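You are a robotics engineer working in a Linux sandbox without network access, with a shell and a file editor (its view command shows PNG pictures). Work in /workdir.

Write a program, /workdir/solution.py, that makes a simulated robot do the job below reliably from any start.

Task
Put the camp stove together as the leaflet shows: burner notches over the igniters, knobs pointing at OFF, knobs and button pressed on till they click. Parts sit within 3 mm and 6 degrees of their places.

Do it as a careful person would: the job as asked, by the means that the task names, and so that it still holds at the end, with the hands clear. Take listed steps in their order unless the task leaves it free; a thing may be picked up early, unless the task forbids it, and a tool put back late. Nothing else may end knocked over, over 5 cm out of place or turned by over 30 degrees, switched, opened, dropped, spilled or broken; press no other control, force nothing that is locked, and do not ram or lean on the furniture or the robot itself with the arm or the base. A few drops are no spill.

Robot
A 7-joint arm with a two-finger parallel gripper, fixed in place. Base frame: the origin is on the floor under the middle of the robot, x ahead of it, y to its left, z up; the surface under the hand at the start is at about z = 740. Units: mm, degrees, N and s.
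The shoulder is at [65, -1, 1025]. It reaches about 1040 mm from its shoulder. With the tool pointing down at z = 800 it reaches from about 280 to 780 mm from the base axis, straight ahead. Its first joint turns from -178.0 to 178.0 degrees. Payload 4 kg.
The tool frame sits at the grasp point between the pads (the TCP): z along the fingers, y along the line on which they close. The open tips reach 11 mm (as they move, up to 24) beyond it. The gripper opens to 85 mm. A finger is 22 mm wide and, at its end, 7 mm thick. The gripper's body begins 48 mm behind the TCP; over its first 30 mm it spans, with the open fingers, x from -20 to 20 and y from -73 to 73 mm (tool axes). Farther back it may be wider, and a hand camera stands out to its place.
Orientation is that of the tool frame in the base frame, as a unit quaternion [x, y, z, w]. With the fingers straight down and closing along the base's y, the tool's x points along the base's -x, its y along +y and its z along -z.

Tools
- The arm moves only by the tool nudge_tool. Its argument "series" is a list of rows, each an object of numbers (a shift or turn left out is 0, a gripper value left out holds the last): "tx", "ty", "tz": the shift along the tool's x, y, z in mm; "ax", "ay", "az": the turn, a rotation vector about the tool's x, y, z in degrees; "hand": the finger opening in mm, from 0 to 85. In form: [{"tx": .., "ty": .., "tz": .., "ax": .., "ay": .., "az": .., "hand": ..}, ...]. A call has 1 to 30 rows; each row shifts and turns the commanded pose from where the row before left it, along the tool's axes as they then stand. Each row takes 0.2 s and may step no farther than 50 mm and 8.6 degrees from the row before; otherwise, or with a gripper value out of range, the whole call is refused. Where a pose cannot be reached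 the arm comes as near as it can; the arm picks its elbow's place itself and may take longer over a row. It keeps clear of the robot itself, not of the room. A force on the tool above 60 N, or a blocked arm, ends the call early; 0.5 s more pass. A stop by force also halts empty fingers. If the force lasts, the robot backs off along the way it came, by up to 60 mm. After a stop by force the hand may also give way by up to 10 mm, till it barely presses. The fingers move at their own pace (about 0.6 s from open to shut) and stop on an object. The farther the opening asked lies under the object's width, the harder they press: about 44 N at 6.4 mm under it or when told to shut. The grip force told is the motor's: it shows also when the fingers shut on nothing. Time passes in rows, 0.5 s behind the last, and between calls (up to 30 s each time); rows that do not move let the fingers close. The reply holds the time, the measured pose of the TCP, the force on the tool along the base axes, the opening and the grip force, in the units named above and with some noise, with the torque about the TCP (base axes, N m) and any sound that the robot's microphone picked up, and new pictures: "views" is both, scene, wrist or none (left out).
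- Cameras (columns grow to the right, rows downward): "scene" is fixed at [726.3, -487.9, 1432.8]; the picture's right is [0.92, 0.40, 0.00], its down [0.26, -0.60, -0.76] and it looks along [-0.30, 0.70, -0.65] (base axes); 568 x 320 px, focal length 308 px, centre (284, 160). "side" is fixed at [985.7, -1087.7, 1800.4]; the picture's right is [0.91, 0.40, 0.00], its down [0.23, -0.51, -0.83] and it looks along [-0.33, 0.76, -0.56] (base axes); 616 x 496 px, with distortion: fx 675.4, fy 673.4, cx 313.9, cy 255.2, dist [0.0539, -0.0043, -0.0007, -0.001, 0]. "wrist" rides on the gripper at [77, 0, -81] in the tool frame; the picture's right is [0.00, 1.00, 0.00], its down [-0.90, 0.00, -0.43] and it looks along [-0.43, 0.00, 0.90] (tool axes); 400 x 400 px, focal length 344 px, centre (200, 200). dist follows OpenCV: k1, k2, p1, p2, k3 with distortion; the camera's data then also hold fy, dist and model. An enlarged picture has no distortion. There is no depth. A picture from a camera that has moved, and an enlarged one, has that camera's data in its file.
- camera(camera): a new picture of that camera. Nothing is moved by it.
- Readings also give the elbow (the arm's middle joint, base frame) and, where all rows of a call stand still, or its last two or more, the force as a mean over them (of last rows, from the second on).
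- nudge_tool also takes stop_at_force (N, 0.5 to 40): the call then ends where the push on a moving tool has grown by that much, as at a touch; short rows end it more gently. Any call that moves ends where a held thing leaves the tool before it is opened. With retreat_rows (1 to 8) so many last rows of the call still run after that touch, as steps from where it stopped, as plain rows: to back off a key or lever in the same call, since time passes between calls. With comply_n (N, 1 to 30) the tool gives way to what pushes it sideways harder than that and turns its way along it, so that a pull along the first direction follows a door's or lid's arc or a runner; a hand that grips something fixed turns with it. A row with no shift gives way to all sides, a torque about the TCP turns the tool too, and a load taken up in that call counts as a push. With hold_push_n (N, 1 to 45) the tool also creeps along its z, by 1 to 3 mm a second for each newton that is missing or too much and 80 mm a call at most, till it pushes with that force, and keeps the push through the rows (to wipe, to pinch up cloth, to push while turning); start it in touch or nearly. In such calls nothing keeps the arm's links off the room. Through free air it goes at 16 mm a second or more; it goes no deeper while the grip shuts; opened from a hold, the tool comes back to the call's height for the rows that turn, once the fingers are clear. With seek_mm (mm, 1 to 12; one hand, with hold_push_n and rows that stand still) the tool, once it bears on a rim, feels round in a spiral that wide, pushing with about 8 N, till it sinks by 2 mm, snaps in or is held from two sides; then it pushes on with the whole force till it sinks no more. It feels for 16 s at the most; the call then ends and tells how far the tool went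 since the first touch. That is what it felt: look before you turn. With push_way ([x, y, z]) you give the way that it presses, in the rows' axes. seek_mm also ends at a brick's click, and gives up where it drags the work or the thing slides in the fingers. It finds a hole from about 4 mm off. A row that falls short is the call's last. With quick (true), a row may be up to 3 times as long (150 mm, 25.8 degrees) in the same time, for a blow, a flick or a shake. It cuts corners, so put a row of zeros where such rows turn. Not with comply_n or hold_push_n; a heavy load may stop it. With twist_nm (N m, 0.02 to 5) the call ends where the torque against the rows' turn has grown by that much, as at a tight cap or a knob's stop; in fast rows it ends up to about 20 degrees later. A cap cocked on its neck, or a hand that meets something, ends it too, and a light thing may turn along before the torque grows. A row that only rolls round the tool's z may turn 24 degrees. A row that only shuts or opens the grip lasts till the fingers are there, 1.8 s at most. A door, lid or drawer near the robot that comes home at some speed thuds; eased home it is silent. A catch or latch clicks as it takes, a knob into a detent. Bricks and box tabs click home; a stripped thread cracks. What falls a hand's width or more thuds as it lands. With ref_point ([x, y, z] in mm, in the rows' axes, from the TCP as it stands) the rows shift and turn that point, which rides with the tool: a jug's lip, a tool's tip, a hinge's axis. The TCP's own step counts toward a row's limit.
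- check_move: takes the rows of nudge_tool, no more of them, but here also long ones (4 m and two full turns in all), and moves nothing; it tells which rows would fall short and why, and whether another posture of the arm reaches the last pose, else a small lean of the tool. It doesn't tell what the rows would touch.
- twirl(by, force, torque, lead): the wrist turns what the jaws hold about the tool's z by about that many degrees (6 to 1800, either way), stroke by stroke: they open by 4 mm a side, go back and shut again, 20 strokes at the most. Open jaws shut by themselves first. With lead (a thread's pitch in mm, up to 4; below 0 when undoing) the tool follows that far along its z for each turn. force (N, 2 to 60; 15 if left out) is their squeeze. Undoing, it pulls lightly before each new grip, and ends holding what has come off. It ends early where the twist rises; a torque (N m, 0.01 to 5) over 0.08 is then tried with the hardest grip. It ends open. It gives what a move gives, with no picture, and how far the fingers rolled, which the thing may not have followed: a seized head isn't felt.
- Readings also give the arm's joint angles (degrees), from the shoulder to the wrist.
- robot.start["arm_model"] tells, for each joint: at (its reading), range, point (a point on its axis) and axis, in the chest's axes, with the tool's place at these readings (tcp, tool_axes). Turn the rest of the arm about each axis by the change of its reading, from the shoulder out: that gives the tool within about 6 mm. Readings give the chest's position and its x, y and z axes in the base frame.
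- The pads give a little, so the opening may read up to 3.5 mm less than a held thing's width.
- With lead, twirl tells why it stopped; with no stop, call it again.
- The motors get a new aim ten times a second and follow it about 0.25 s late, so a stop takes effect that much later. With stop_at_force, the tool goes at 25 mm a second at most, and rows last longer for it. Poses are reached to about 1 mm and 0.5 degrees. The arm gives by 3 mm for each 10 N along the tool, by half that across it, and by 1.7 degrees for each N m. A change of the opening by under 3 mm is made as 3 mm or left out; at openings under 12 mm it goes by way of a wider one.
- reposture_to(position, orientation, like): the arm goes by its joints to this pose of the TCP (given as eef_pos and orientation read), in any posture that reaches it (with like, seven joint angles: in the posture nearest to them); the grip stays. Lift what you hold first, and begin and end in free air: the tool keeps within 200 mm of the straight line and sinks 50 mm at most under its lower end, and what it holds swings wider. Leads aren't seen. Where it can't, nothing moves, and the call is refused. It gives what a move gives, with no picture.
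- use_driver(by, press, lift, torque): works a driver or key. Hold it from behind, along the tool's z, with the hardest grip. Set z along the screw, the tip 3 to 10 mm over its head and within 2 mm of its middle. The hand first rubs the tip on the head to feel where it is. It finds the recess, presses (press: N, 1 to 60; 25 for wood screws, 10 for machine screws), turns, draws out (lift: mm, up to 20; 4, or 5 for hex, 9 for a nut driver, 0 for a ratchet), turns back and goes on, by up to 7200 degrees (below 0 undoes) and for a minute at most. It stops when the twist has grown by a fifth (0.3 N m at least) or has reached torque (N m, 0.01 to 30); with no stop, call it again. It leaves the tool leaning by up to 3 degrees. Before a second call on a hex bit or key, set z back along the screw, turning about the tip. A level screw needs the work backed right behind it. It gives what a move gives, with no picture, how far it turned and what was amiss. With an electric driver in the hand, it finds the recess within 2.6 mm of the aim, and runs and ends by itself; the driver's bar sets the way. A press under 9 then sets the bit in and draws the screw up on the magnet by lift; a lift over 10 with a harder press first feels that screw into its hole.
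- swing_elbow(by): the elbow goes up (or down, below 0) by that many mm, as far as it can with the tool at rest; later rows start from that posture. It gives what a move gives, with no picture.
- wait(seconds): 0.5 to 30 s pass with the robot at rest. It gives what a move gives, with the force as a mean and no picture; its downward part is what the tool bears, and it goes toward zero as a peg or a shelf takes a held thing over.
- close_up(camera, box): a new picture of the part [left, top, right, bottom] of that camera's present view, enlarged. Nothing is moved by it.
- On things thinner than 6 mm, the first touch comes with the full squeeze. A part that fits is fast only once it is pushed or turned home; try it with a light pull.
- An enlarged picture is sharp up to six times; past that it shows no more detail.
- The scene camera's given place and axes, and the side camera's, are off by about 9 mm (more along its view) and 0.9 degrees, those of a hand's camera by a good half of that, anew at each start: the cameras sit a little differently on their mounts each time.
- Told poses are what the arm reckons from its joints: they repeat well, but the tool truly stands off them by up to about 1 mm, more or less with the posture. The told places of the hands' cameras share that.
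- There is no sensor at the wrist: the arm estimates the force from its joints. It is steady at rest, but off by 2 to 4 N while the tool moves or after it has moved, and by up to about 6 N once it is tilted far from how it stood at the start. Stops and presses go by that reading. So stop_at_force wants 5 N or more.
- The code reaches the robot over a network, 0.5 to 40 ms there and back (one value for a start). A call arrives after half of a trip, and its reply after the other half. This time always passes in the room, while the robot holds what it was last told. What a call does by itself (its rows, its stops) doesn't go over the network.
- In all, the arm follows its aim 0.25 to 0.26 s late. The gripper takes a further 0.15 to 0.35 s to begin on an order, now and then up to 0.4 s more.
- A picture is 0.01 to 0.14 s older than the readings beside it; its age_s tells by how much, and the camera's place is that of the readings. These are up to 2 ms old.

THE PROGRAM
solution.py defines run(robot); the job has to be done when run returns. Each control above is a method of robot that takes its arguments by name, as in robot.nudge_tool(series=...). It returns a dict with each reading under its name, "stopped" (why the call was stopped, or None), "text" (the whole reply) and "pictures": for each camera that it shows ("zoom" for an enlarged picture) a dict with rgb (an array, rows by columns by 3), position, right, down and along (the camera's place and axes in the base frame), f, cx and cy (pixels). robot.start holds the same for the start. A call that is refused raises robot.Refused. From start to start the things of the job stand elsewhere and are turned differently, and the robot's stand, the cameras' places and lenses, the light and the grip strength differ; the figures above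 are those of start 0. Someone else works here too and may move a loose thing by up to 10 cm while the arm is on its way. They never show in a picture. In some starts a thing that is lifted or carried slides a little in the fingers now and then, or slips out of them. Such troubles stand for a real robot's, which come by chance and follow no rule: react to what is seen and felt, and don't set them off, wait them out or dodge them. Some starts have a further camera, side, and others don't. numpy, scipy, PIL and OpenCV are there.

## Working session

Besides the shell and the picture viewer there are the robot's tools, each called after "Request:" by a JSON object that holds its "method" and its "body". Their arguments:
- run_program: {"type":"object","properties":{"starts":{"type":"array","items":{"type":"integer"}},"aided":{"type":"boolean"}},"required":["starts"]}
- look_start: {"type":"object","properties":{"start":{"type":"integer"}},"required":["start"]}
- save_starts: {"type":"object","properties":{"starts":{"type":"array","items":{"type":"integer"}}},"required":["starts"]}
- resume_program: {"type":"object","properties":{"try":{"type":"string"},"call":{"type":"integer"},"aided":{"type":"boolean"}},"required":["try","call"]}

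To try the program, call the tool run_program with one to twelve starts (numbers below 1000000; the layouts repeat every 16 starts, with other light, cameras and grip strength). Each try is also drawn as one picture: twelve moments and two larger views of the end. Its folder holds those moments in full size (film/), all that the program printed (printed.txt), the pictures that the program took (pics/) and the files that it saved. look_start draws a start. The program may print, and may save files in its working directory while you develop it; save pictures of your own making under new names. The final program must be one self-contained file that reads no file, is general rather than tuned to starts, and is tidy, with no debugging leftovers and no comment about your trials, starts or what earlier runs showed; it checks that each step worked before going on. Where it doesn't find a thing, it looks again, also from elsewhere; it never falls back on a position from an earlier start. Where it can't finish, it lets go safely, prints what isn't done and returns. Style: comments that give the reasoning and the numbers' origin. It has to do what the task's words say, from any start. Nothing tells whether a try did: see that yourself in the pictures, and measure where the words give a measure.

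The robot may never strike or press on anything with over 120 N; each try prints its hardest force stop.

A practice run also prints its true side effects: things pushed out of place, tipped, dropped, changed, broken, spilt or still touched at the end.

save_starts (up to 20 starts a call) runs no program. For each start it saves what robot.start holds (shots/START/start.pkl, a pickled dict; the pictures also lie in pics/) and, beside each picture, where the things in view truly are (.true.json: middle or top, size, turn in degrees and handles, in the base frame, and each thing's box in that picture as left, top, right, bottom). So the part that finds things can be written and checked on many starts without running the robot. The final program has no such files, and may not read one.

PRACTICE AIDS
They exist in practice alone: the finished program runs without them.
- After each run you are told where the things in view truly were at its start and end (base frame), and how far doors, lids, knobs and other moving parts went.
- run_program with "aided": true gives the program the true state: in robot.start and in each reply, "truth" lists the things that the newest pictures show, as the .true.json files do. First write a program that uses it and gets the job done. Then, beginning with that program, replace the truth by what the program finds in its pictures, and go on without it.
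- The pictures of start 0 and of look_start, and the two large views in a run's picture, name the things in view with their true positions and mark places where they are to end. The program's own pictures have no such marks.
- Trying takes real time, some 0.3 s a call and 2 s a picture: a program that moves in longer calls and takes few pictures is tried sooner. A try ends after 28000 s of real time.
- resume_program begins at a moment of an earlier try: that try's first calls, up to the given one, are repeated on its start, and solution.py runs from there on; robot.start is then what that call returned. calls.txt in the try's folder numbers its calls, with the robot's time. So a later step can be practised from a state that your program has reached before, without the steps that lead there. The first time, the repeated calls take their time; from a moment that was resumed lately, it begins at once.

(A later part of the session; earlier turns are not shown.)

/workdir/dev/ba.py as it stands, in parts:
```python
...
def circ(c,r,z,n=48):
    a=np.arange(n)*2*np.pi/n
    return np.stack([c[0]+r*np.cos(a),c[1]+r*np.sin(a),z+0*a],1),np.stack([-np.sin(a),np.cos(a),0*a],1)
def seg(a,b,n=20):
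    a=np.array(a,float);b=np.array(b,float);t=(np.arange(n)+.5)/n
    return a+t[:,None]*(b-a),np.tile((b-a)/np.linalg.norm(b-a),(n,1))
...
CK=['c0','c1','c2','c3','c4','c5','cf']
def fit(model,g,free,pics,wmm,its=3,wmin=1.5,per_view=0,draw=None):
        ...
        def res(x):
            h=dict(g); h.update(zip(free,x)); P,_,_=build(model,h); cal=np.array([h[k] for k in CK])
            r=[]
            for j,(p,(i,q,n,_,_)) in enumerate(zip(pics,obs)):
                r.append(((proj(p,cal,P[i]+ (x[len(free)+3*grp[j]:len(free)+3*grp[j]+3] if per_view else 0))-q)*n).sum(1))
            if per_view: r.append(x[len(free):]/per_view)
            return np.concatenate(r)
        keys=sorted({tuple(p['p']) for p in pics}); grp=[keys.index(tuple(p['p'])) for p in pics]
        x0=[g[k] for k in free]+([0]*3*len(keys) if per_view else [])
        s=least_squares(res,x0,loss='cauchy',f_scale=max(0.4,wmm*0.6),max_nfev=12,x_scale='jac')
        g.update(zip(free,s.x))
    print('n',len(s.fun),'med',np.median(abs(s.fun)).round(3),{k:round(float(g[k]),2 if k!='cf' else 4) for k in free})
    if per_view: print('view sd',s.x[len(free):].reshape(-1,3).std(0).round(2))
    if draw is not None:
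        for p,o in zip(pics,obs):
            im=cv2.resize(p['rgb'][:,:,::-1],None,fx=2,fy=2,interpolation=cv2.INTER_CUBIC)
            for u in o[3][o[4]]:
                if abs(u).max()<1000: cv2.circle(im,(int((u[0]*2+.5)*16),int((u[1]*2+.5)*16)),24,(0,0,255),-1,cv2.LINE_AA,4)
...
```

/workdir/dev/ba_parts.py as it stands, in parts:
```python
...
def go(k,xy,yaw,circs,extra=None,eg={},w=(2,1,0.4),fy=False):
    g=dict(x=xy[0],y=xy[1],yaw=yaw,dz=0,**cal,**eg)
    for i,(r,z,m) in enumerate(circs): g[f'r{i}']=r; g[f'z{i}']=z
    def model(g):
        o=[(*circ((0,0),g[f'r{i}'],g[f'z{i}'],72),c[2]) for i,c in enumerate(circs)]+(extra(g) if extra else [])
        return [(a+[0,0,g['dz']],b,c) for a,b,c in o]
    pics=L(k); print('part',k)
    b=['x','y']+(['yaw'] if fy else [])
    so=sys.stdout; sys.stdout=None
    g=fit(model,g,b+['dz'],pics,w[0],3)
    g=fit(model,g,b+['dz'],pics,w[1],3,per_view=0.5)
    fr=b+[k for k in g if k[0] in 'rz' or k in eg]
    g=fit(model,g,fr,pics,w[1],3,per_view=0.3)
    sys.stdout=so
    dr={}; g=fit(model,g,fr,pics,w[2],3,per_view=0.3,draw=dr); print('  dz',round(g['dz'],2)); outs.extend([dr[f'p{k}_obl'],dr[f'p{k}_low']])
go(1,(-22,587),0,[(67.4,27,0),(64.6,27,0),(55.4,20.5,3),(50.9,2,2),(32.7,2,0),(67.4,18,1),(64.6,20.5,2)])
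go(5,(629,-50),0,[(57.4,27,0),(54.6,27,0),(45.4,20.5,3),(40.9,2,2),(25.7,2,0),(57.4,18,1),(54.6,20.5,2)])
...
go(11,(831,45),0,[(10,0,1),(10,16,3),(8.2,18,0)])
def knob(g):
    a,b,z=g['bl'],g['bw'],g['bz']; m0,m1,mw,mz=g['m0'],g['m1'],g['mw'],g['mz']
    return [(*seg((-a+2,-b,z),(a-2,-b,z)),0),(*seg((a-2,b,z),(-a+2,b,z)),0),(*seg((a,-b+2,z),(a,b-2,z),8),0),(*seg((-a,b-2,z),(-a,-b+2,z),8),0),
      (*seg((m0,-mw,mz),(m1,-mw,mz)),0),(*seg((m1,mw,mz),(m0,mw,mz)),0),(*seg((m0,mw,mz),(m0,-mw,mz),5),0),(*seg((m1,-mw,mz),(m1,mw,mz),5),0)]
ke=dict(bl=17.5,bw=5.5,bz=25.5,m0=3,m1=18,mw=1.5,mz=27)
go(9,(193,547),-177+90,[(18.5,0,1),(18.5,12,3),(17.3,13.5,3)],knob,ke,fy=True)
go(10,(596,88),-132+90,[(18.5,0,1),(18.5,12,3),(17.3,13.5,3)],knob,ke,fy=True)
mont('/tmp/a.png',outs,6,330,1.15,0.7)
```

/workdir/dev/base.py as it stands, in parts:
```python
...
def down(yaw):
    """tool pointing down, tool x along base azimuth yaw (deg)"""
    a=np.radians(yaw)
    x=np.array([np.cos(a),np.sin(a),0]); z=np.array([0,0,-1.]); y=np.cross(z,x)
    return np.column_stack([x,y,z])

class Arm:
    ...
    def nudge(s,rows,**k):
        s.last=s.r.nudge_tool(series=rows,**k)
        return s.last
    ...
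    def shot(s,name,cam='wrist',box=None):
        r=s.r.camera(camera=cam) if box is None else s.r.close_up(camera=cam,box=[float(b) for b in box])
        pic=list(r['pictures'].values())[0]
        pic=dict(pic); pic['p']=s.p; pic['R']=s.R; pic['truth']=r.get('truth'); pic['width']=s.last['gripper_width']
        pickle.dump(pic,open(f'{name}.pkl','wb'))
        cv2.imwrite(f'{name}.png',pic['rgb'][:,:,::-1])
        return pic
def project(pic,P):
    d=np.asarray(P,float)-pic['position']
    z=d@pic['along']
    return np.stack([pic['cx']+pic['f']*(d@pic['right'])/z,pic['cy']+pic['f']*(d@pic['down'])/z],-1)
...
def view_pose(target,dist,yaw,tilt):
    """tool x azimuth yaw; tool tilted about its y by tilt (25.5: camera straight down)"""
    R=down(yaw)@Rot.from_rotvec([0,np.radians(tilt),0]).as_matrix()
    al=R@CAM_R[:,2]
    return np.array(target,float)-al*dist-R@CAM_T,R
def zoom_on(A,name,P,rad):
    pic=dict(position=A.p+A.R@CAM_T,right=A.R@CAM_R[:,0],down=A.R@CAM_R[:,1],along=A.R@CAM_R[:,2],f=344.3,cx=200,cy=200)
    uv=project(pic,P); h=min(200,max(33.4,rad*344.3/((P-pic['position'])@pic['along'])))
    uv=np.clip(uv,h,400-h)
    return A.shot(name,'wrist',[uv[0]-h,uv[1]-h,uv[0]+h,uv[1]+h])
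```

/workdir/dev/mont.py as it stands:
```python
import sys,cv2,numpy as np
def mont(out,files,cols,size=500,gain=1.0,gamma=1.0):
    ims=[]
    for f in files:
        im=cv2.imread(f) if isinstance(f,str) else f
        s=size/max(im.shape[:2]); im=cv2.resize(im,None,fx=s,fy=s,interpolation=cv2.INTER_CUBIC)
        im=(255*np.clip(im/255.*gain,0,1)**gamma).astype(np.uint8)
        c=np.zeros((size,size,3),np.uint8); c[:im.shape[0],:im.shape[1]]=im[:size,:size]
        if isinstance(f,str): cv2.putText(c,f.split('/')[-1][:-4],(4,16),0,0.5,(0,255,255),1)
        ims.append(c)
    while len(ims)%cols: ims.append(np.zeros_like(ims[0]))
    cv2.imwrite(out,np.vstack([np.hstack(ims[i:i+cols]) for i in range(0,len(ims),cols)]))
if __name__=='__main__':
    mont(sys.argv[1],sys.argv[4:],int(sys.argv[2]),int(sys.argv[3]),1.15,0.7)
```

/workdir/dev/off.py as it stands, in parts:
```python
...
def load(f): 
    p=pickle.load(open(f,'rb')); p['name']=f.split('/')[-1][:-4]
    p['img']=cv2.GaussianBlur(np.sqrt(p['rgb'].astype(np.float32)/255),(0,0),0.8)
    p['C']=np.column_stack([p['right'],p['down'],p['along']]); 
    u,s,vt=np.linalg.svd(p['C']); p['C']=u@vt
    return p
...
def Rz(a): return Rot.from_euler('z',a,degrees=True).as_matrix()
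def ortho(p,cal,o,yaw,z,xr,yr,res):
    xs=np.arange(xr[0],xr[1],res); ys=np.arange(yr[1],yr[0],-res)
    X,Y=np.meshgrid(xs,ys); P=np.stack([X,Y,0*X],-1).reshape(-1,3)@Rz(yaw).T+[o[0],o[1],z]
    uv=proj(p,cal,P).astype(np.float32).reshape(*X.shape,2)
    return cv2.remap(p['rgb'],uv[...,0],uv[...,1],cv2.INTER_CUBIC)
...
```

View /tmp/a.png

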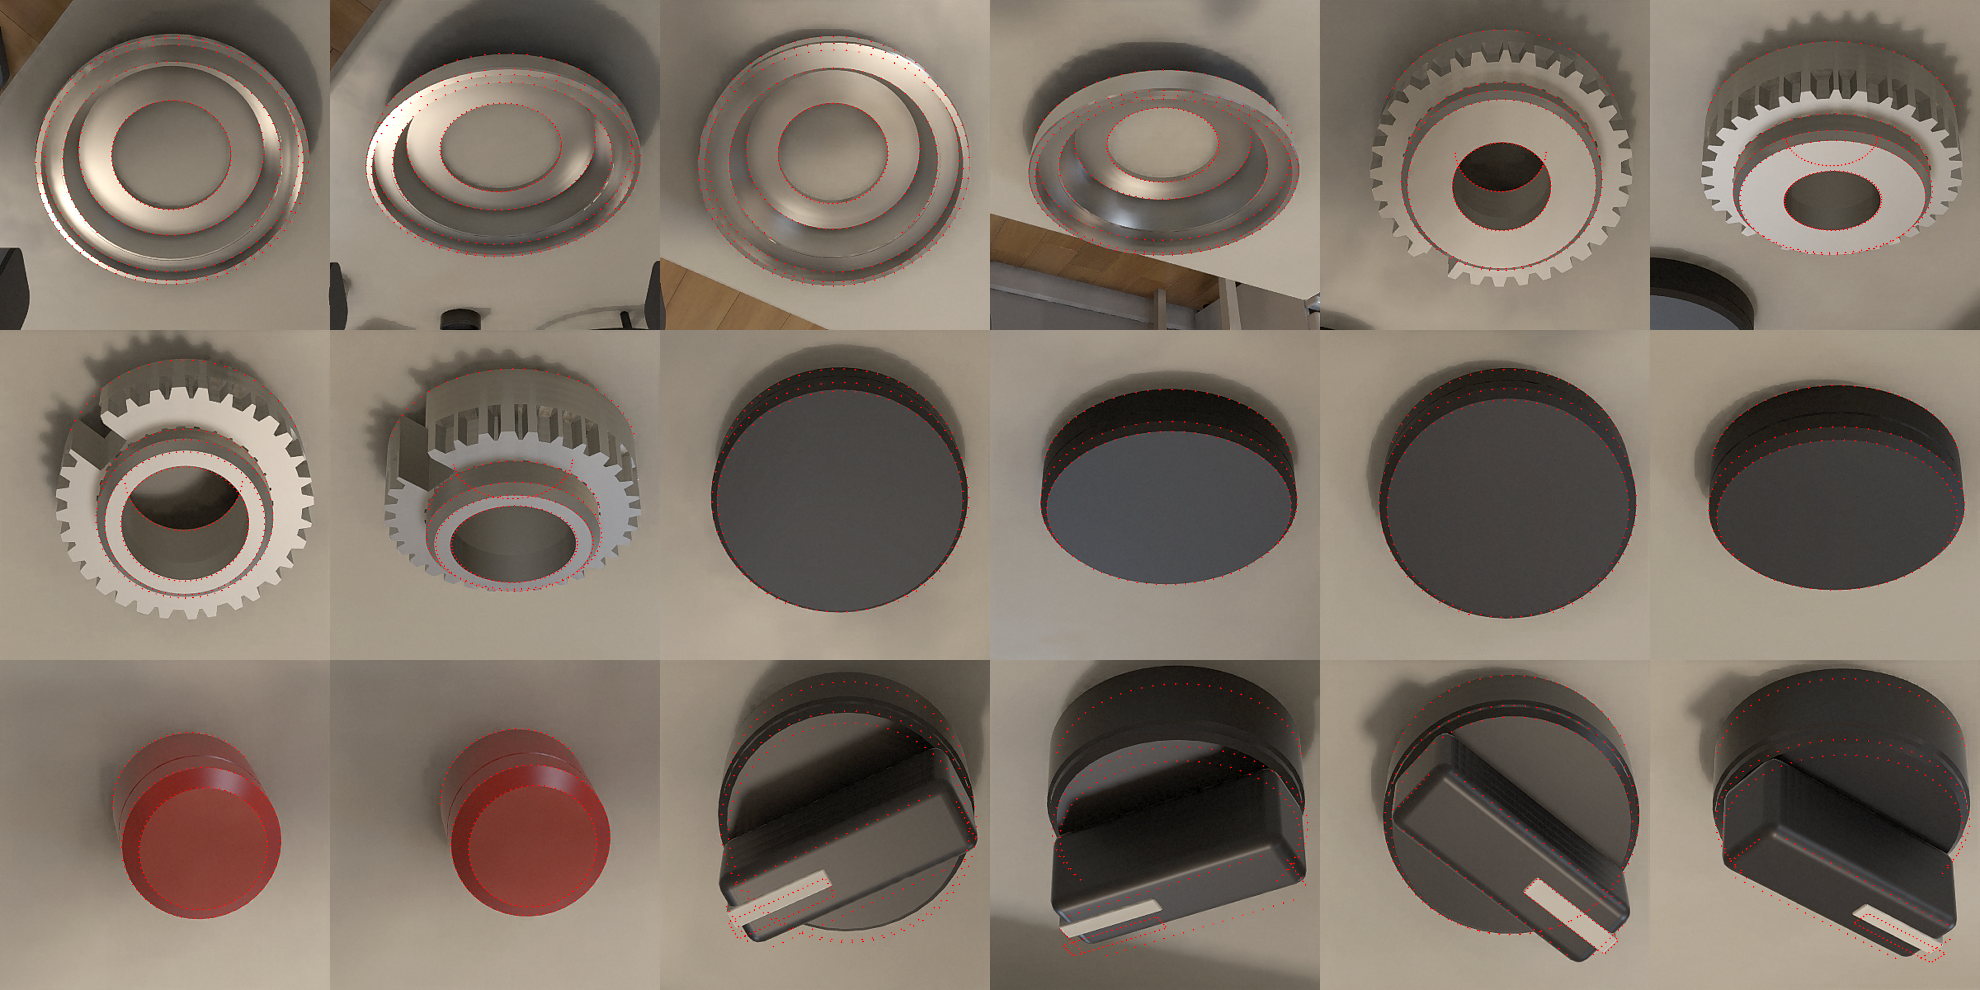

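```bash
cd /workdir/dev; python3 - <<'EOF'
s=open('ba_parts.py').read()
s=s[:s.index("go(1,(-22")]
s=s.replace("g=dict(x=xy[0],y=xy[1],yaw=yaw,dz=0","g=dict(x=xy[0],y=xy[1],yaw=yaw,dz=-1.5").replace("    g=fit(model,g,b+['dz'],pics,w[0],3)\n","    g=fit(model,g,b,pics,w[0],3)\n").replace("b+['dz'],pics,w[1]","b,pics,w[1]").replace("if k[0] in 'rz' or","if (k[0] in 'rz' and k[1:].isdigit()) or")
s+='''
def knob(g):
    m0,m1,mw,mz=g['m0'],g['m1'],g['mw'],g['mz']
    return [(*seg((m0,-mw,mz),(m1,-mw,mz)),0),(*seg((m1,mw,mz),(m0,mw,mz)),0),(*seg((m0,mw,mz),(m0,-mw,mz),5),0),(*seg((m1,-mw,mz),(m1,mw,mz),5),0)]
ke=dict(m0=3.5,m1=18,mw=1.4,mz=27)
go(9,(192.4,546.7),-177+90,[(18.5,0,1),(18.5,12,3),(17.3,13.5,3)],knob,ke,fy=True,w=(1.5,1,0.4))
go(10,(595.7,88.4),-132+90,[(18.5,0,1),(18.5,12,3),(17.3,13.5,3)],knob,ke,fy=True,w=(1.5,1,0.4))
def sup(g):
    o=[]
    a,b,w,z=g['p0'],g['p1'],g['pw'],g['pz']
    for k in range(4):
        R=Rz(45+90*k)
        for s,e in (((a+2,-w,z),(b-8,-w,z)),((b-8,w,z),(a+2,w,z)),((a,w,z),(a,-w,z)),((b,-w,z),(b,w,z))):
            P,T=seg(s,e,20 if abs(s[0]-e[0])>5 else 3); o.append((P@R.T,T@R.T,0))
    return o
se=dict(p0=35,p1=88.5,pw=2.5,pz=41)
go(4,(276,686),38,[(89,22,0),(83,22,0),(89,15,1),(83,15,2)],sup,se,fy=True,w=(3,2,0.7))
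go(8,(746,202),-33,[(89,22,0),(83,22,0),(89,15,1),(83,15,2)],sup,se,fy=True,w=(3,2,0.7))
mont('/tmp/a.png',outs,4,480,1.15,0.6)
'''
open('ba_parts2.py','w').write(s)
EOF
python3 ba_parts2.py
```

```text
part 9
n 363 med 1.344 {'x': 191.22, 'y': 547.04, 'yaw': -86.56, 'm0': 3.5, 'm1': 18.0, 'mw': 1.4, 'mz': 27.0, 'r0': 18.5, 'z0': 0.0, 'r1': 18.5, 'z1': 12.0, 'r2': 17.3, 'z2': 13.5}
view sd [0. 0. 0.]
  dz -1.5
part 10
n 485 med 1.223 {'x': 595.59, 'y': 88.42, 'yaw': -44.9, 'm0': 3.5, 'm1': 18.0, 'mw': 1.4, 'mz': 27.0, 'r0': 18.5, 'z0': 0.0, 'r1': 18.5, 'z1': 12.0, 'r2': 17.3, 'z2': 13.5}
view sd [0. 0. 0.]
  dz -1.5
part 4
n 1164 med 0.209 {'x': 275.29, 'y': 685.96, 'yaw': 37.63, 'p0': 34.46, 'p1': 87.92, 'pw': 2.29, 'pz': 41.42, 'r0': 89.18, 'z0': 22.09, 'r1': 82.13, 'z1': 22.7, 'r2': 113757363749530.84, 'z2': -149217184875429.25, 'r3': 82.17, 'z3': 16.08}
view sd [0.07 0.09 0.1 ]
  dz -1.5
part 8
n 1133 med 0.159 {'x': 745.18, 'y': 201.21, 'yaw': -33.11, 'p0': 34.4, 'p1': 87.95, 'pw': 2.91, 'pz': 40.87, 'r0': 89.47, 'z0': 21.21, 'r1': 82.4, 'z1': 21.91, 'r2': -38145214847.2, 'z2': 52746314632.47, 'r3': 82.44, 'z3': 15.31}
view sd [0.16 0.2  0.18]
  dz -1.5
```

View /tmp/a.png

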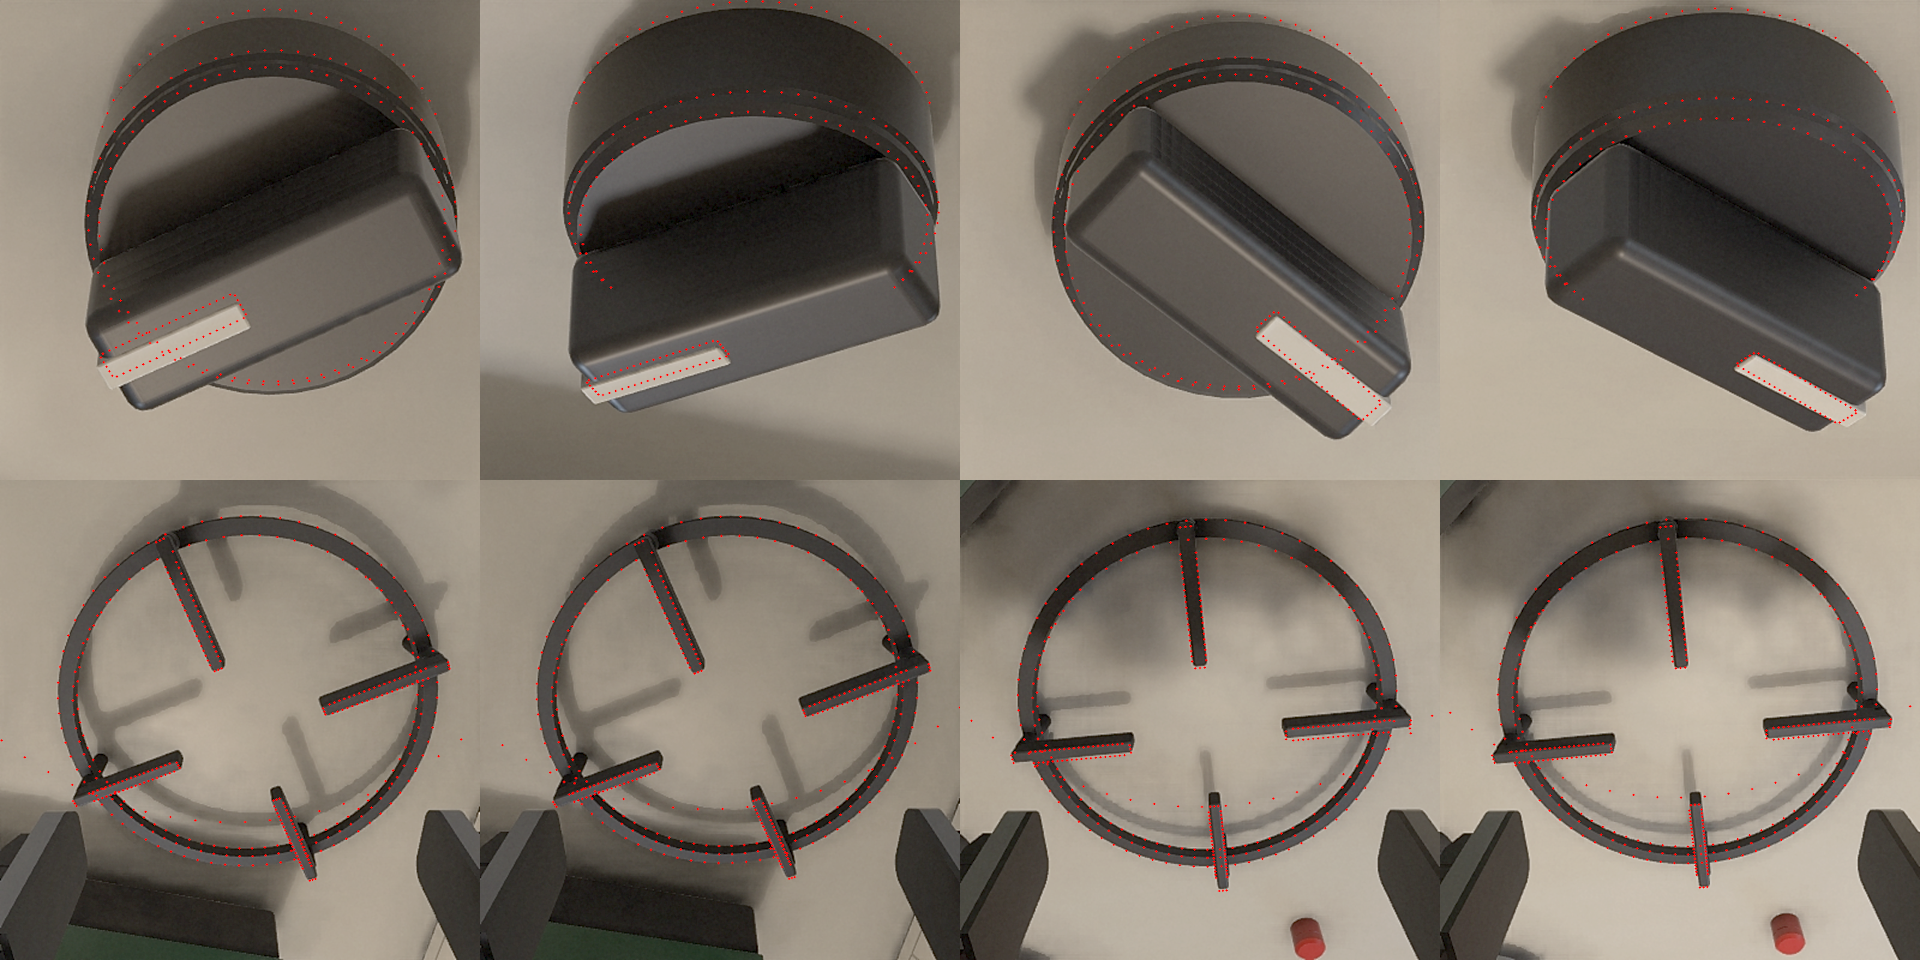

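```bash
cd /workdir; cat > dev/e4.py <<'EOF'
def run(robot):
    A=Arm(robot)
    A.go([400,300,1050],down(130)); A.go([600,100,1000],down(60))
    A.go([715,40,800],down(0))
    def touch(xy,z0,yaw,w):
        A.go([*xy,z0+40],down(yaw),hand=w); A.nudge([{},{},{}])
        f0=robot.wait(seconds=0.5)['ft_force'][2]
        r=A.nudge([{'tz':4}]*9,stop_at_force=7)
        o=[]
        for k in range(3):
            r=robot.wait(seconds=0.5); o.append((r['eef_pos'][2],round(r['ft_force'][2]-f0,1))); A.nudge([{'tz':1.5}])
        print('TOUCH',w,r['gripper_width'],o)
        A.go([*xy,z0+40],down(yaw))
    for w in (0,12,25,45,60,70,85): touch((715,40),740,0,w)
    A.go([715,40,950],down(0))
    S=np.array([461.9,394.7]); u=np.array([np.cos(np.radians(46.5)),np.sin(np.radians(46.5))])
    A.go([*S,950],down(136.5))
    for w in (0,45): touch(S+u*20,809.5,136.5,w)
    A.go([*S,950],down(46))
    # hand from outside
    for k,(yaw,w) in enumerate(((24,85),(114,85),(114,20))):
        A.go([600,-100,1100],down(yaw),hand=w); A.nudge([{},{},{}])
        pic=robot.start['pictures']['side']; uv=project(pic,[600,-100,1170])
        A.shot(f'hand{k}','side',[uv[0]-90,uv[1]-72,uv[0]+90,uv[1]+72])
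    A.nudge([{'hand':85}])
    # pan support and knob from low angles, leaning outward
    for nm,P,rad,dist in (('sup',np.array([745.2,201.2,760]),100,260),('leg',np.array([745.2-86*np.cos(np.radians(12)),201.2-86*np.sin(np.radians(12)),760]),35,200),('knob',np.array([595.7,88.4,754]),27,200)):
        for j,(yaw,tilt) in enumerate(((10,25.5),(120,15),(-100,15),(170,-20),(150,-35))):
            p,R=view_pose(P,dist,yaw,tilt)
            A.go([p[0],p[1],max(p[2],930)],down((yaw+(0,10,120,-100,170)[j])/2))
            A.go(p,R); zoom_on(A,f'{nm}{j}',P,rad)
        A.go([p[0],p[1],950],down(80))
EOF
cat dev/base.py dev/e4.py > solution.py
```

```text
(no output)
```

Request:
{"method": "run_program", "body": {"starts": [0]}}

```text
start 0: the program ran to its end; ended at 220 s after 163 calls; force stops 0; side effects: none; picture: runs/005_start0/film.png
truly, at the start (base frame, mm): camp stove middle [468.0, 401.0, 782.0], turned -43.0 degrees; large drip bowl middle [-22.0, 587.0, 753.0], turned -127.0 degrees; large burner head middle [122.0, 431.0, 750.0], turned 39.0 degrees; large flame cap middle [181.0, 358.0, 746.0], turned -8.0 degrees; pan support middle [276.0, 686.0, 761.0], turned 38.0 degrees; small drip bowl middle [629.0, -50.0, 753.0], turned -90.0 degrees; small burner head middle [343.0, 195.0, 750.0], turned -105.0 degrees; small flame cap middle [461.0, 94.0, 746.0], turned -56.0 degrees; pan support middle [746.0, 202.0, 761.0], turned -33.0 degrees; stove knob middle [193.0, 547.0, 754.0], turned -177.0 degrees; stove knob middle [596.0, 88.0, 754.0], turned -132.0 degrees; igniter button middle [831.0, 45.0, 749.0], turned 158.0 degrees
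truly, at the end (base frame, mm): camp stove middle [468.0, 401.0, 782.0], turned -43.0 degrees; large drip bowl middle [-22.0, 587.0, 753.0], turned -127.0 degrees; large burner head middle [122.0, 431.0, 750.0], turned 39.0 degrees; large flame cap middle [181.0, 358.0, 746.0], turned -8.0 degrees; pan support middle [276.0, 686.0, 761.0], turned 38.0 degrees; small drip bowl middle [629.0, -50.0, 753.0], turned -90.0 degrees; small burner head middle [343.0, 195.0, 750.0], turned -105.0 degrees; small flame cap middle [461.0, 94.0, 746.0], turned -56.0 degrees; pan support middle [746.0, 202.0, 761.0], turned -33.0 degrees; stove knob middle [193.0, 547.0, 754.0], turned -177.0 degrees; stove knob middle [596.0, 88.0, 754.0], turned -132.0 degrees; igniter button middle [831.0, 45.0, 749.0], turned 158.0 degrees
 [-0.2, -0.7, -0.9] w 85.3 0.1 q [42.3, 72.6, 75.3, 42.1, -53.1, 96.5, -100.5] None t 178.3
go [619.1 190.7 930. ] err [-0.2  0.5  0.4] [-0.1 -0.1 -0.2] F [-0.7, -0.8, -2.0] w 85.3 0.1 q [41.6, 50.3, 52.4, 64.4, -38.0, 81.7, 39.9] None t 182.2
go [619.1 190.7 850.4] err [ 0.7 -0.3 -0.2] [ 0.1  0.2 -0.1] F [-0.5, -1.6, 1.0] w 85.3 0.0 q [38.9, 40.5, 23.0, 93.3, -7.2, 31.5, 152.4] None t 186.1
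go [605.2 215.6 930. ] err [-0.3  0.6 -0.3] [0. 0. 0.] F [-0.3, -1.5, -0.2] w 85.3 0.0 q [25.1, 42.8, 7.4, 64.8, -5.3, 72.7, 141.9] None t 187.6
go [605.2 215.6 836.3] err [-0.3 -0.1  0.1] [-0.1 -0.   0.2] F [-0.1, -0.8, 0.1] w 85.3 0.1 q [58.8, 47.5, 34.4, 96.5, 16.1, 27.8, 99.2] None t 189.3
go [605.2 215.6 950. ] err [ 0.1 -0.5  0.3] [-0.2  0.  -0. ] F [0.0, 0.2, -0.3] w 85.3 0.1 q [35.8, 43.8, 31.1, 63.2, -21.6, 78.2, 72.4] None t 191.8
go [561.6  82.4 930. ] err [0.9 0.4 0.1] [ 0.2  0.1 -0. ] F [-0.8, -0.7, 0.9] w 85.3 0.1 q [37.7, 38.8, 49.3, 85.0, -30.2, 69.9, 20.8] None t 194.5
go [561.6  82.4 847.7] err [-0.3 -0.7  0.2] [ 0.  -0.3  0.1] F [0.4, -2.0, 0.8] w 85.3 0.2 q [33.4, 32.1, 34.1, 118.8, -69.2, 19.6, 66.0] None t 196.1
go [604.2  73.7 930. ] err [-1.2  0.3 -0.3] [ 0.2  0.1 -0.2] F [-0.7, -0.8, -0.5] w 85.3 0.1 q [29.4, 41.5, 40.8, 75.8, -26.9, 72.2, 77.5] None t 198.2
go [604.2  73.7 852.5] err [0.9 0.2 0.4] [-0.2  0.4 -0. ] F [-0.9, -0.6, 1.2] w 85.3 0.0 q [10.0, 48.3, 19.1, 72.9, -28.3, 71.5, 135.8] None t 200.3
go [598.6 105.1 930. ] err [-0.1  0.4  0.3] [ 0.1 -0.3  0. ] F [0.4, -0.8, -0.6] w 85.3 0.1 q [37.8, 45.3, 53.1, 75.3, -35.6, 76.6, 24.9] None t 203.7
go [598.6 105.1 852.5] err [ 0.4  0.3 -0.1] [-0.1  0.2 -0.1] F [-0.7, -0.7, -0.5] w 85.3 0.0 q [50.0, 66.9, 77.7, 74.4, -49.8, 82.4, -80.8] None t 207.0
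go [553.8  95.8 930. ] err [ 0.8 -0.1  0.3] [-0.2 -0.1 -0. ] F [0.5, 0.3, -1.1] w 85.3 0.0 q [38.9, 38.0, 48.3, 85.9, -29.6, 69.6, 48.9] None t 211.0
go [553.8  95.8 844.4] err [-0.2 -0.4 -0. ] [ 0.  -0.1  0.3] F [-0.5, -1.3, 1.1] w 85.3 0.1 q [25.9, 31.1, 13.5, 112.2, 5.0, 19.4, 150.0] None t 214.9
go [539.8 120.7 930. ] err [ 0.2 -0.1 -0.4] [ 0.1 -0.  -0.2] F [-0.2, -0.4, 0.4] w 85.3 0.0 q [18.6, 30.9, 7.2, 87.0, -4.0, 62.4, 149.6] None t 216.2
go [539.8 120.7 830.3] err [ 0.2 -0.2  0.5] [-0.3 -0.1  0.2] F [-0.8, -1.0, -0.1] w 85.3 0.0 q [62.5, 42.3, 44.0, 118.5, 11.7, 10.4, 107.1] None t 217.8
go [539.8 120.7 950. ] err [-0.1  1.7 -0.4] [ 0.4  0.3 -0.4] F [-0.5, -0.7, -0.7] w 85.3 0.2 q [38.0, 32.9, 38.6, 86.1, -21.0, 68.3, 84.1] None t 220.3
```

```bash
cd /workdir/runs/005_start0; grep -E "TOUCH|stopped" printed.txt; python3 ../../dev/mont.py /tmp/a.png 3 480 hand?.png sup3.png leg3.png leg4.png leg1.png knob3.png knob4.png
```

```text
TOUCH 0 0.0 [(763.4, 0.4), (763.3, 3.0), (763.3, 4.4)]
TOUCH 12 12.0 [(764.0, 0.4), (763.9, 3.5), (763.9, 4.9)]
TOUCH 25 24.8 [(763.3, 0.4), (763.3, 3.5), (763.3, 5.0)]
TOUCH 45 44.7 [(761.0, 2.2), (761.0, 4.9), (761.0, 6.4)]
TOUCH 60 60.1 [(758.4, 2.1), (758.3, 4.3), (758.2, 6.0)]
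TOUCH 70 69.9 [(755.9, 1.9), (755.8, 4.7), (755.7, 6.1)]
TOUCH 85 85.3 [(750.5, 3.8), (750.4, 6.2), (750.3, 7.2)]
TOUCH 0 0.0 [(833.5, 1.2), (833.4, 4.4), (833.4, 6.0)]
TOUCH 45 45.6 [(831.2, 0.2), (831.0, 2.8), (831.0, 4.0)]
```

View /tmp/a.png

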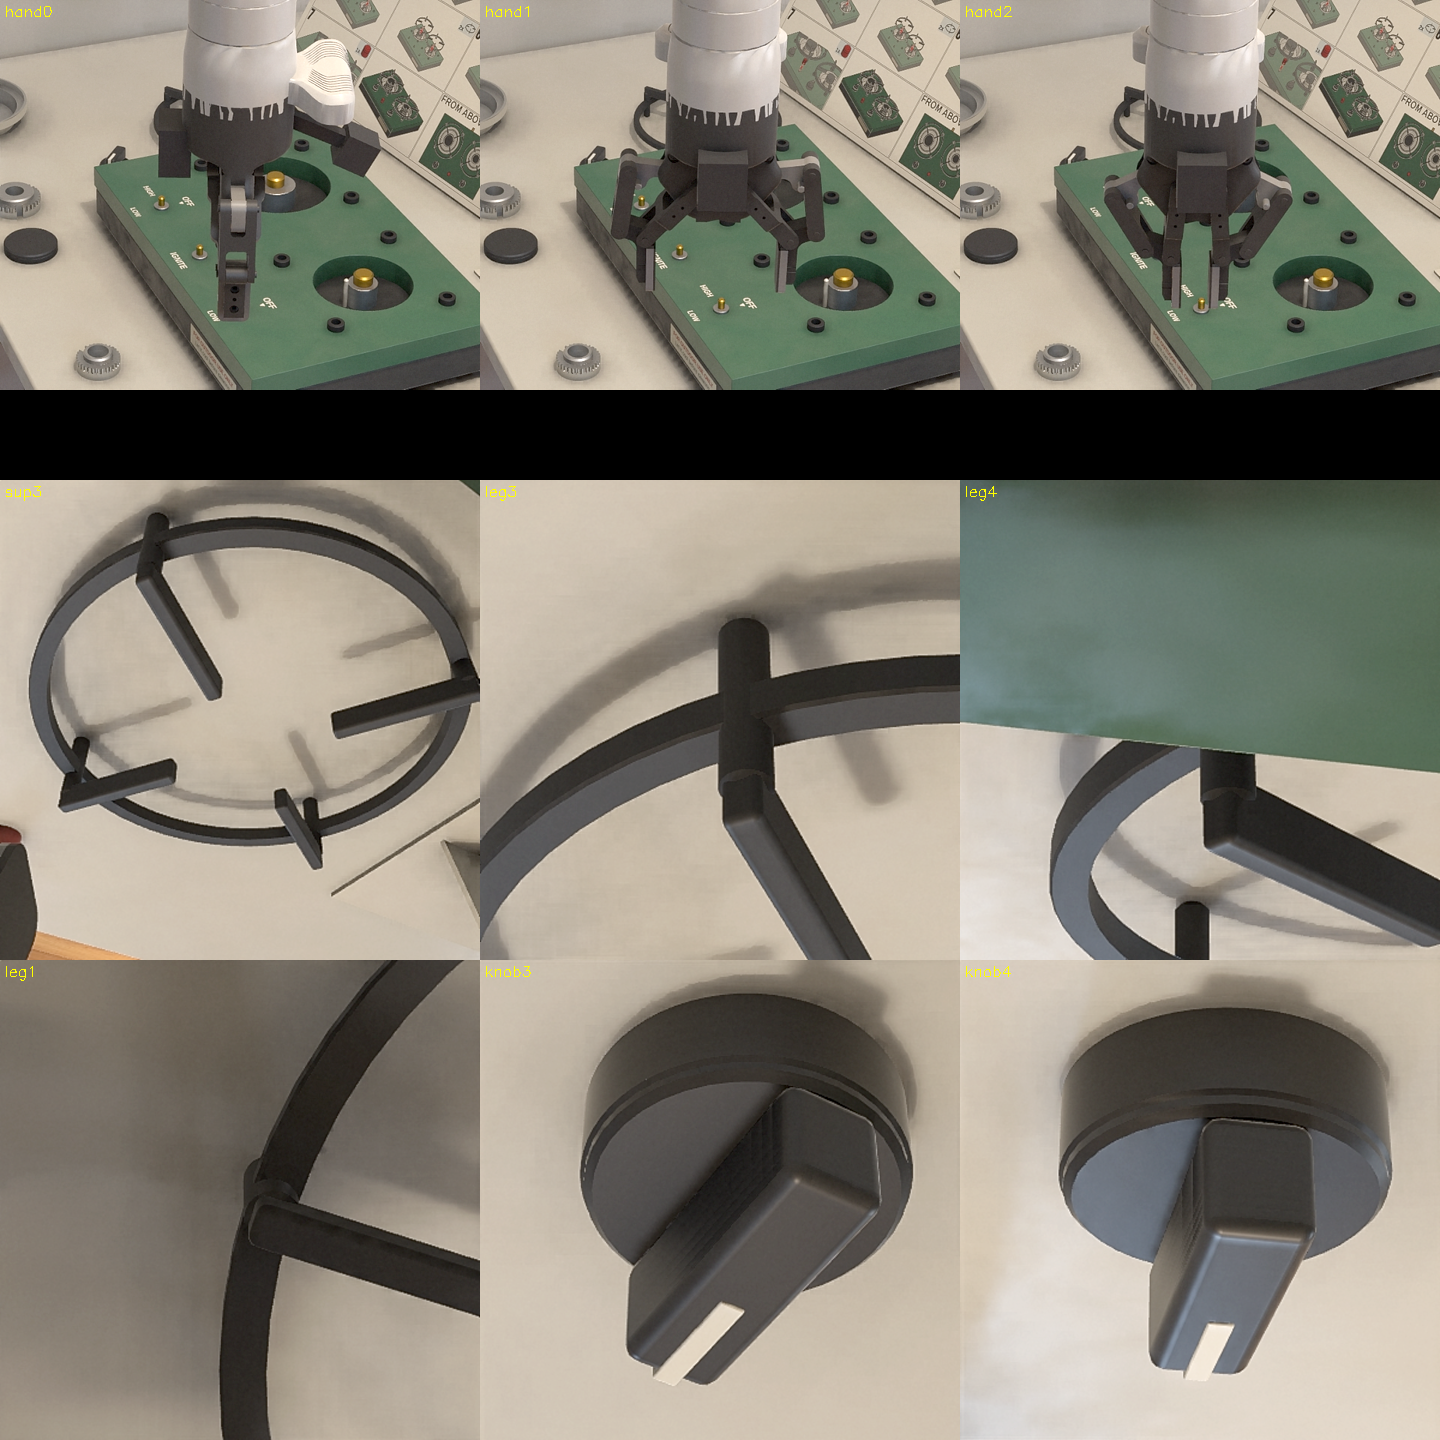

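```bash
cd /workdir/dev; python3 - <<'EOF'
s=open('ba.py').read()
s=s.replace("s=least_squares(res,x0,loss='cauchy',f_scale=max(0.4,wmm*0.6),max_nfev=12,x_scale='jac')","s=gn(res,x0,max(0.4,wmm*sc*0.3))")
s+='''
class S: pass
def gn(res,x,c):
    x=np.array(x,float); r=res(x); J=np.stack([(res(x+1e-3*e)-r)/1e-3 for e in np.eye(len(x))],1); d=0*x
    for k in range(8):
        e=r+J@d; w=1/(1+(e/c)**2)
        d=-np.linalg.solve((J.T*w)@J+0.3*np.eye(len(x)),(J.T*w)@r)
    s=S(); s.x=x+d; s.fun=res(s.x); return s
'''
open('ba.py','w').write(s)
EOF
cat > ba_parts3.py <<'EOF'
from ba import *
from mont import mont
gs=pickle.load(open('g_stove2.pkl','rb')); cal={k:gs[k] for k in CK}
outs=[]
def go(files,xy,yaw,circs,extra,eg,w,show):
    g=dict(x=xy[0],y=xy[1],yaw=yaw,dz=-1.7,**cal,**eg)
    for i,(r,z,m) in enumerate(circs): g[f'r{i}']=r; g[f'z{i}']=z
    def model(g):
        o=[(*circ((0,0),g[f'r{i}'],g[f'z{i}'],72),c[2]) for i,c in enumerate(circs)]+extra(g)
        return [(a+[0,0,g['dz']],b,c) for a,b,c in o]
    pics=[load(f) for f in files]
    b=['x','y','yaw']
    so=sys.stdout; sys.stdout=None
    g=fit(model,g,b,pics,w[0],3)
    fr=b+[k for k in g if (k[0] in 'rz' and k[1:].isdigit()) or k in eg]
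    g=fit(model,g,fr,pics,w[1],5,per_view=0.3)
    sys.stdout=so
    dr={}; g=fit(model,g,fr,pics,w[2],4,per_view=0.3,draw=dr); outs.extend([dr[k] for k in show])
r3='../runs/003_start0/'; r5='../runs/005_start0/'
def knob(g):
    m0,m1,mw,mz=g['m0'],g['m1'],g['mw'],g['mz']; a,b,z,zb=g['bl'],g['bw'],g['bz'],g['bzb']
    return [(*seg((m0,-mw,mz),(m1,-mw,mz)),0),(*seg((m1,mw,mz),(m0,mw,mz)),0),(*seg((m0,mw,mz),(m0,-mw,mz),5),0),(*seg((m1,-mw,mz),(m1,mw,mz),5),0),
      (*seg((-a+2,-b,z),(a-2,-b,z)),2),(*seg((a-2,b,z),(-a+2,b,z)),2),(*seg((-a,b-2,z),(-a,-b+2,z),8),2),(*seg((-a+2,-b,zb),(a-2,-b,zb)),1),(*seg((a-2,b,zb),(-a+2,b,zb)),1)]
ke=dict(m0=3.5,m1=18,mw=1.4,mz=27.4,bl=17.3,bw=5.4,bz=26,bzb=14.4)
go(glob.glob(r5+'knob?.pkl')+glob.glob(r3+'p10_*.pkl'),(595.7,88.4),-42,[(18.5,0.4,1),(18.5,13,3),(17.3,14.4,3)],knob,ke,(1,1,0.4),['knob1','knob3','knob4','p10_top'])
def sup(g):
    o=[]
    a,b,w,z,zb=g['p0'],g['p1'],g['pw'],g['pz'],g['pzb']
    for k in range(4):
        R=Rz(45+90*k)
        for s,e,m in (((a+2,-w,z),(b-8,-w,z),2),((b-8,w,z),(a+2,w,z),2),((a,w,z),(a,-w,z),2),((b,-w,z),(b,w,z),2),((a+2,-w,zb),(b-12,-w,zb),1),((b-12,w,zb),(a+2,w,zb),1)):
            P,T=seg(s,e,20 if abs(s[0]-e[0])>5 else 3); o.append((P@R.T,T@R.T,m))
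        o.append((*circ((R@[86,0,0])[:2],g['lr'],g['lz'],16),1))
    return o
se=dict(p0=34.4,p1=88,pw=2.6,pz=40.5,pzb=32,lr=3.7,lz=1)
go(glob.glob(r5+'sup?.pkl')+glob.glob(r5+'leg[0-3].pkl'),(745.2,201.2),-33.1,[(89.5,22,0),(82.5,22,0),(89.5,16,1),(82.5,16,2)],sup,se,(1.5,1.2,0.6),['sup3','leg3','leg2','sup1'])
mont('/tmp/a.png',outs,4,420,1.15,0.6)
# heads: rectified at the tooth plane
ims=[]
c=np.array([cal[k] for k in CK])
for k,xy,yaw in ((2,(122.21,430.64),39),(6,(342.06,194.62),-105)):
    im=ortho(load(r3+f'p{k}_top.pkl'),c,xy,yaw,740-1.5+14,(-32,32),(-32,32),0.08)[:,:,::-1].copy()
    for v in range(-30,31,5): cv2.line(im,(int((v+32)/.08),0),(int((v+32)/.08),800),(0,200,200),1); cv2.line(im,(0,int((v+32)/.08)),(800,int((v+32)/.08)),(0,200,200),1)
    ims.append(im)
mont('/tmp/b.png',ims,2,800,1.3,0.9)
EOF
python3 ba_parts3.py
```

```text
n 1735 med 0.358 {'x': 595.92, 'y': 87.42, 'yaw': -41.61, 'm0': 3.1, 'm1': 18.17, 'mw': 1.52, 'mz': 27.5, 'bl': 17.62, 'bw': 5.74, 'bz': 26.33, 'bzb': 14.37, 'r0': 18.93, 'z0': 0.38, 'r1': 18.64, 'z1': 12.54, 'r2': 17.41, 'z2': 13.42}
view sd [0.15 0.11 0.44]
n 1916 med 0.16 {'x': 745.62, 'y': 201.27, 'yaw': -33.02, 'p0': 34.34, 'p1': 88.59, 'pw': 2.74, 'pz': 40.13, 'pzb': 30.56, 'lr': 3.87, 'lz': 1.19, 'r0': 89.36, 'z0': 22.16, 'r1': 82.34, 'z1': 22.78, 'r2': 89.27, 'z2': 15.8, 'r3': 82.39, 'z3': 15.99}
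view sd [0.2  0.14 0.11]
```

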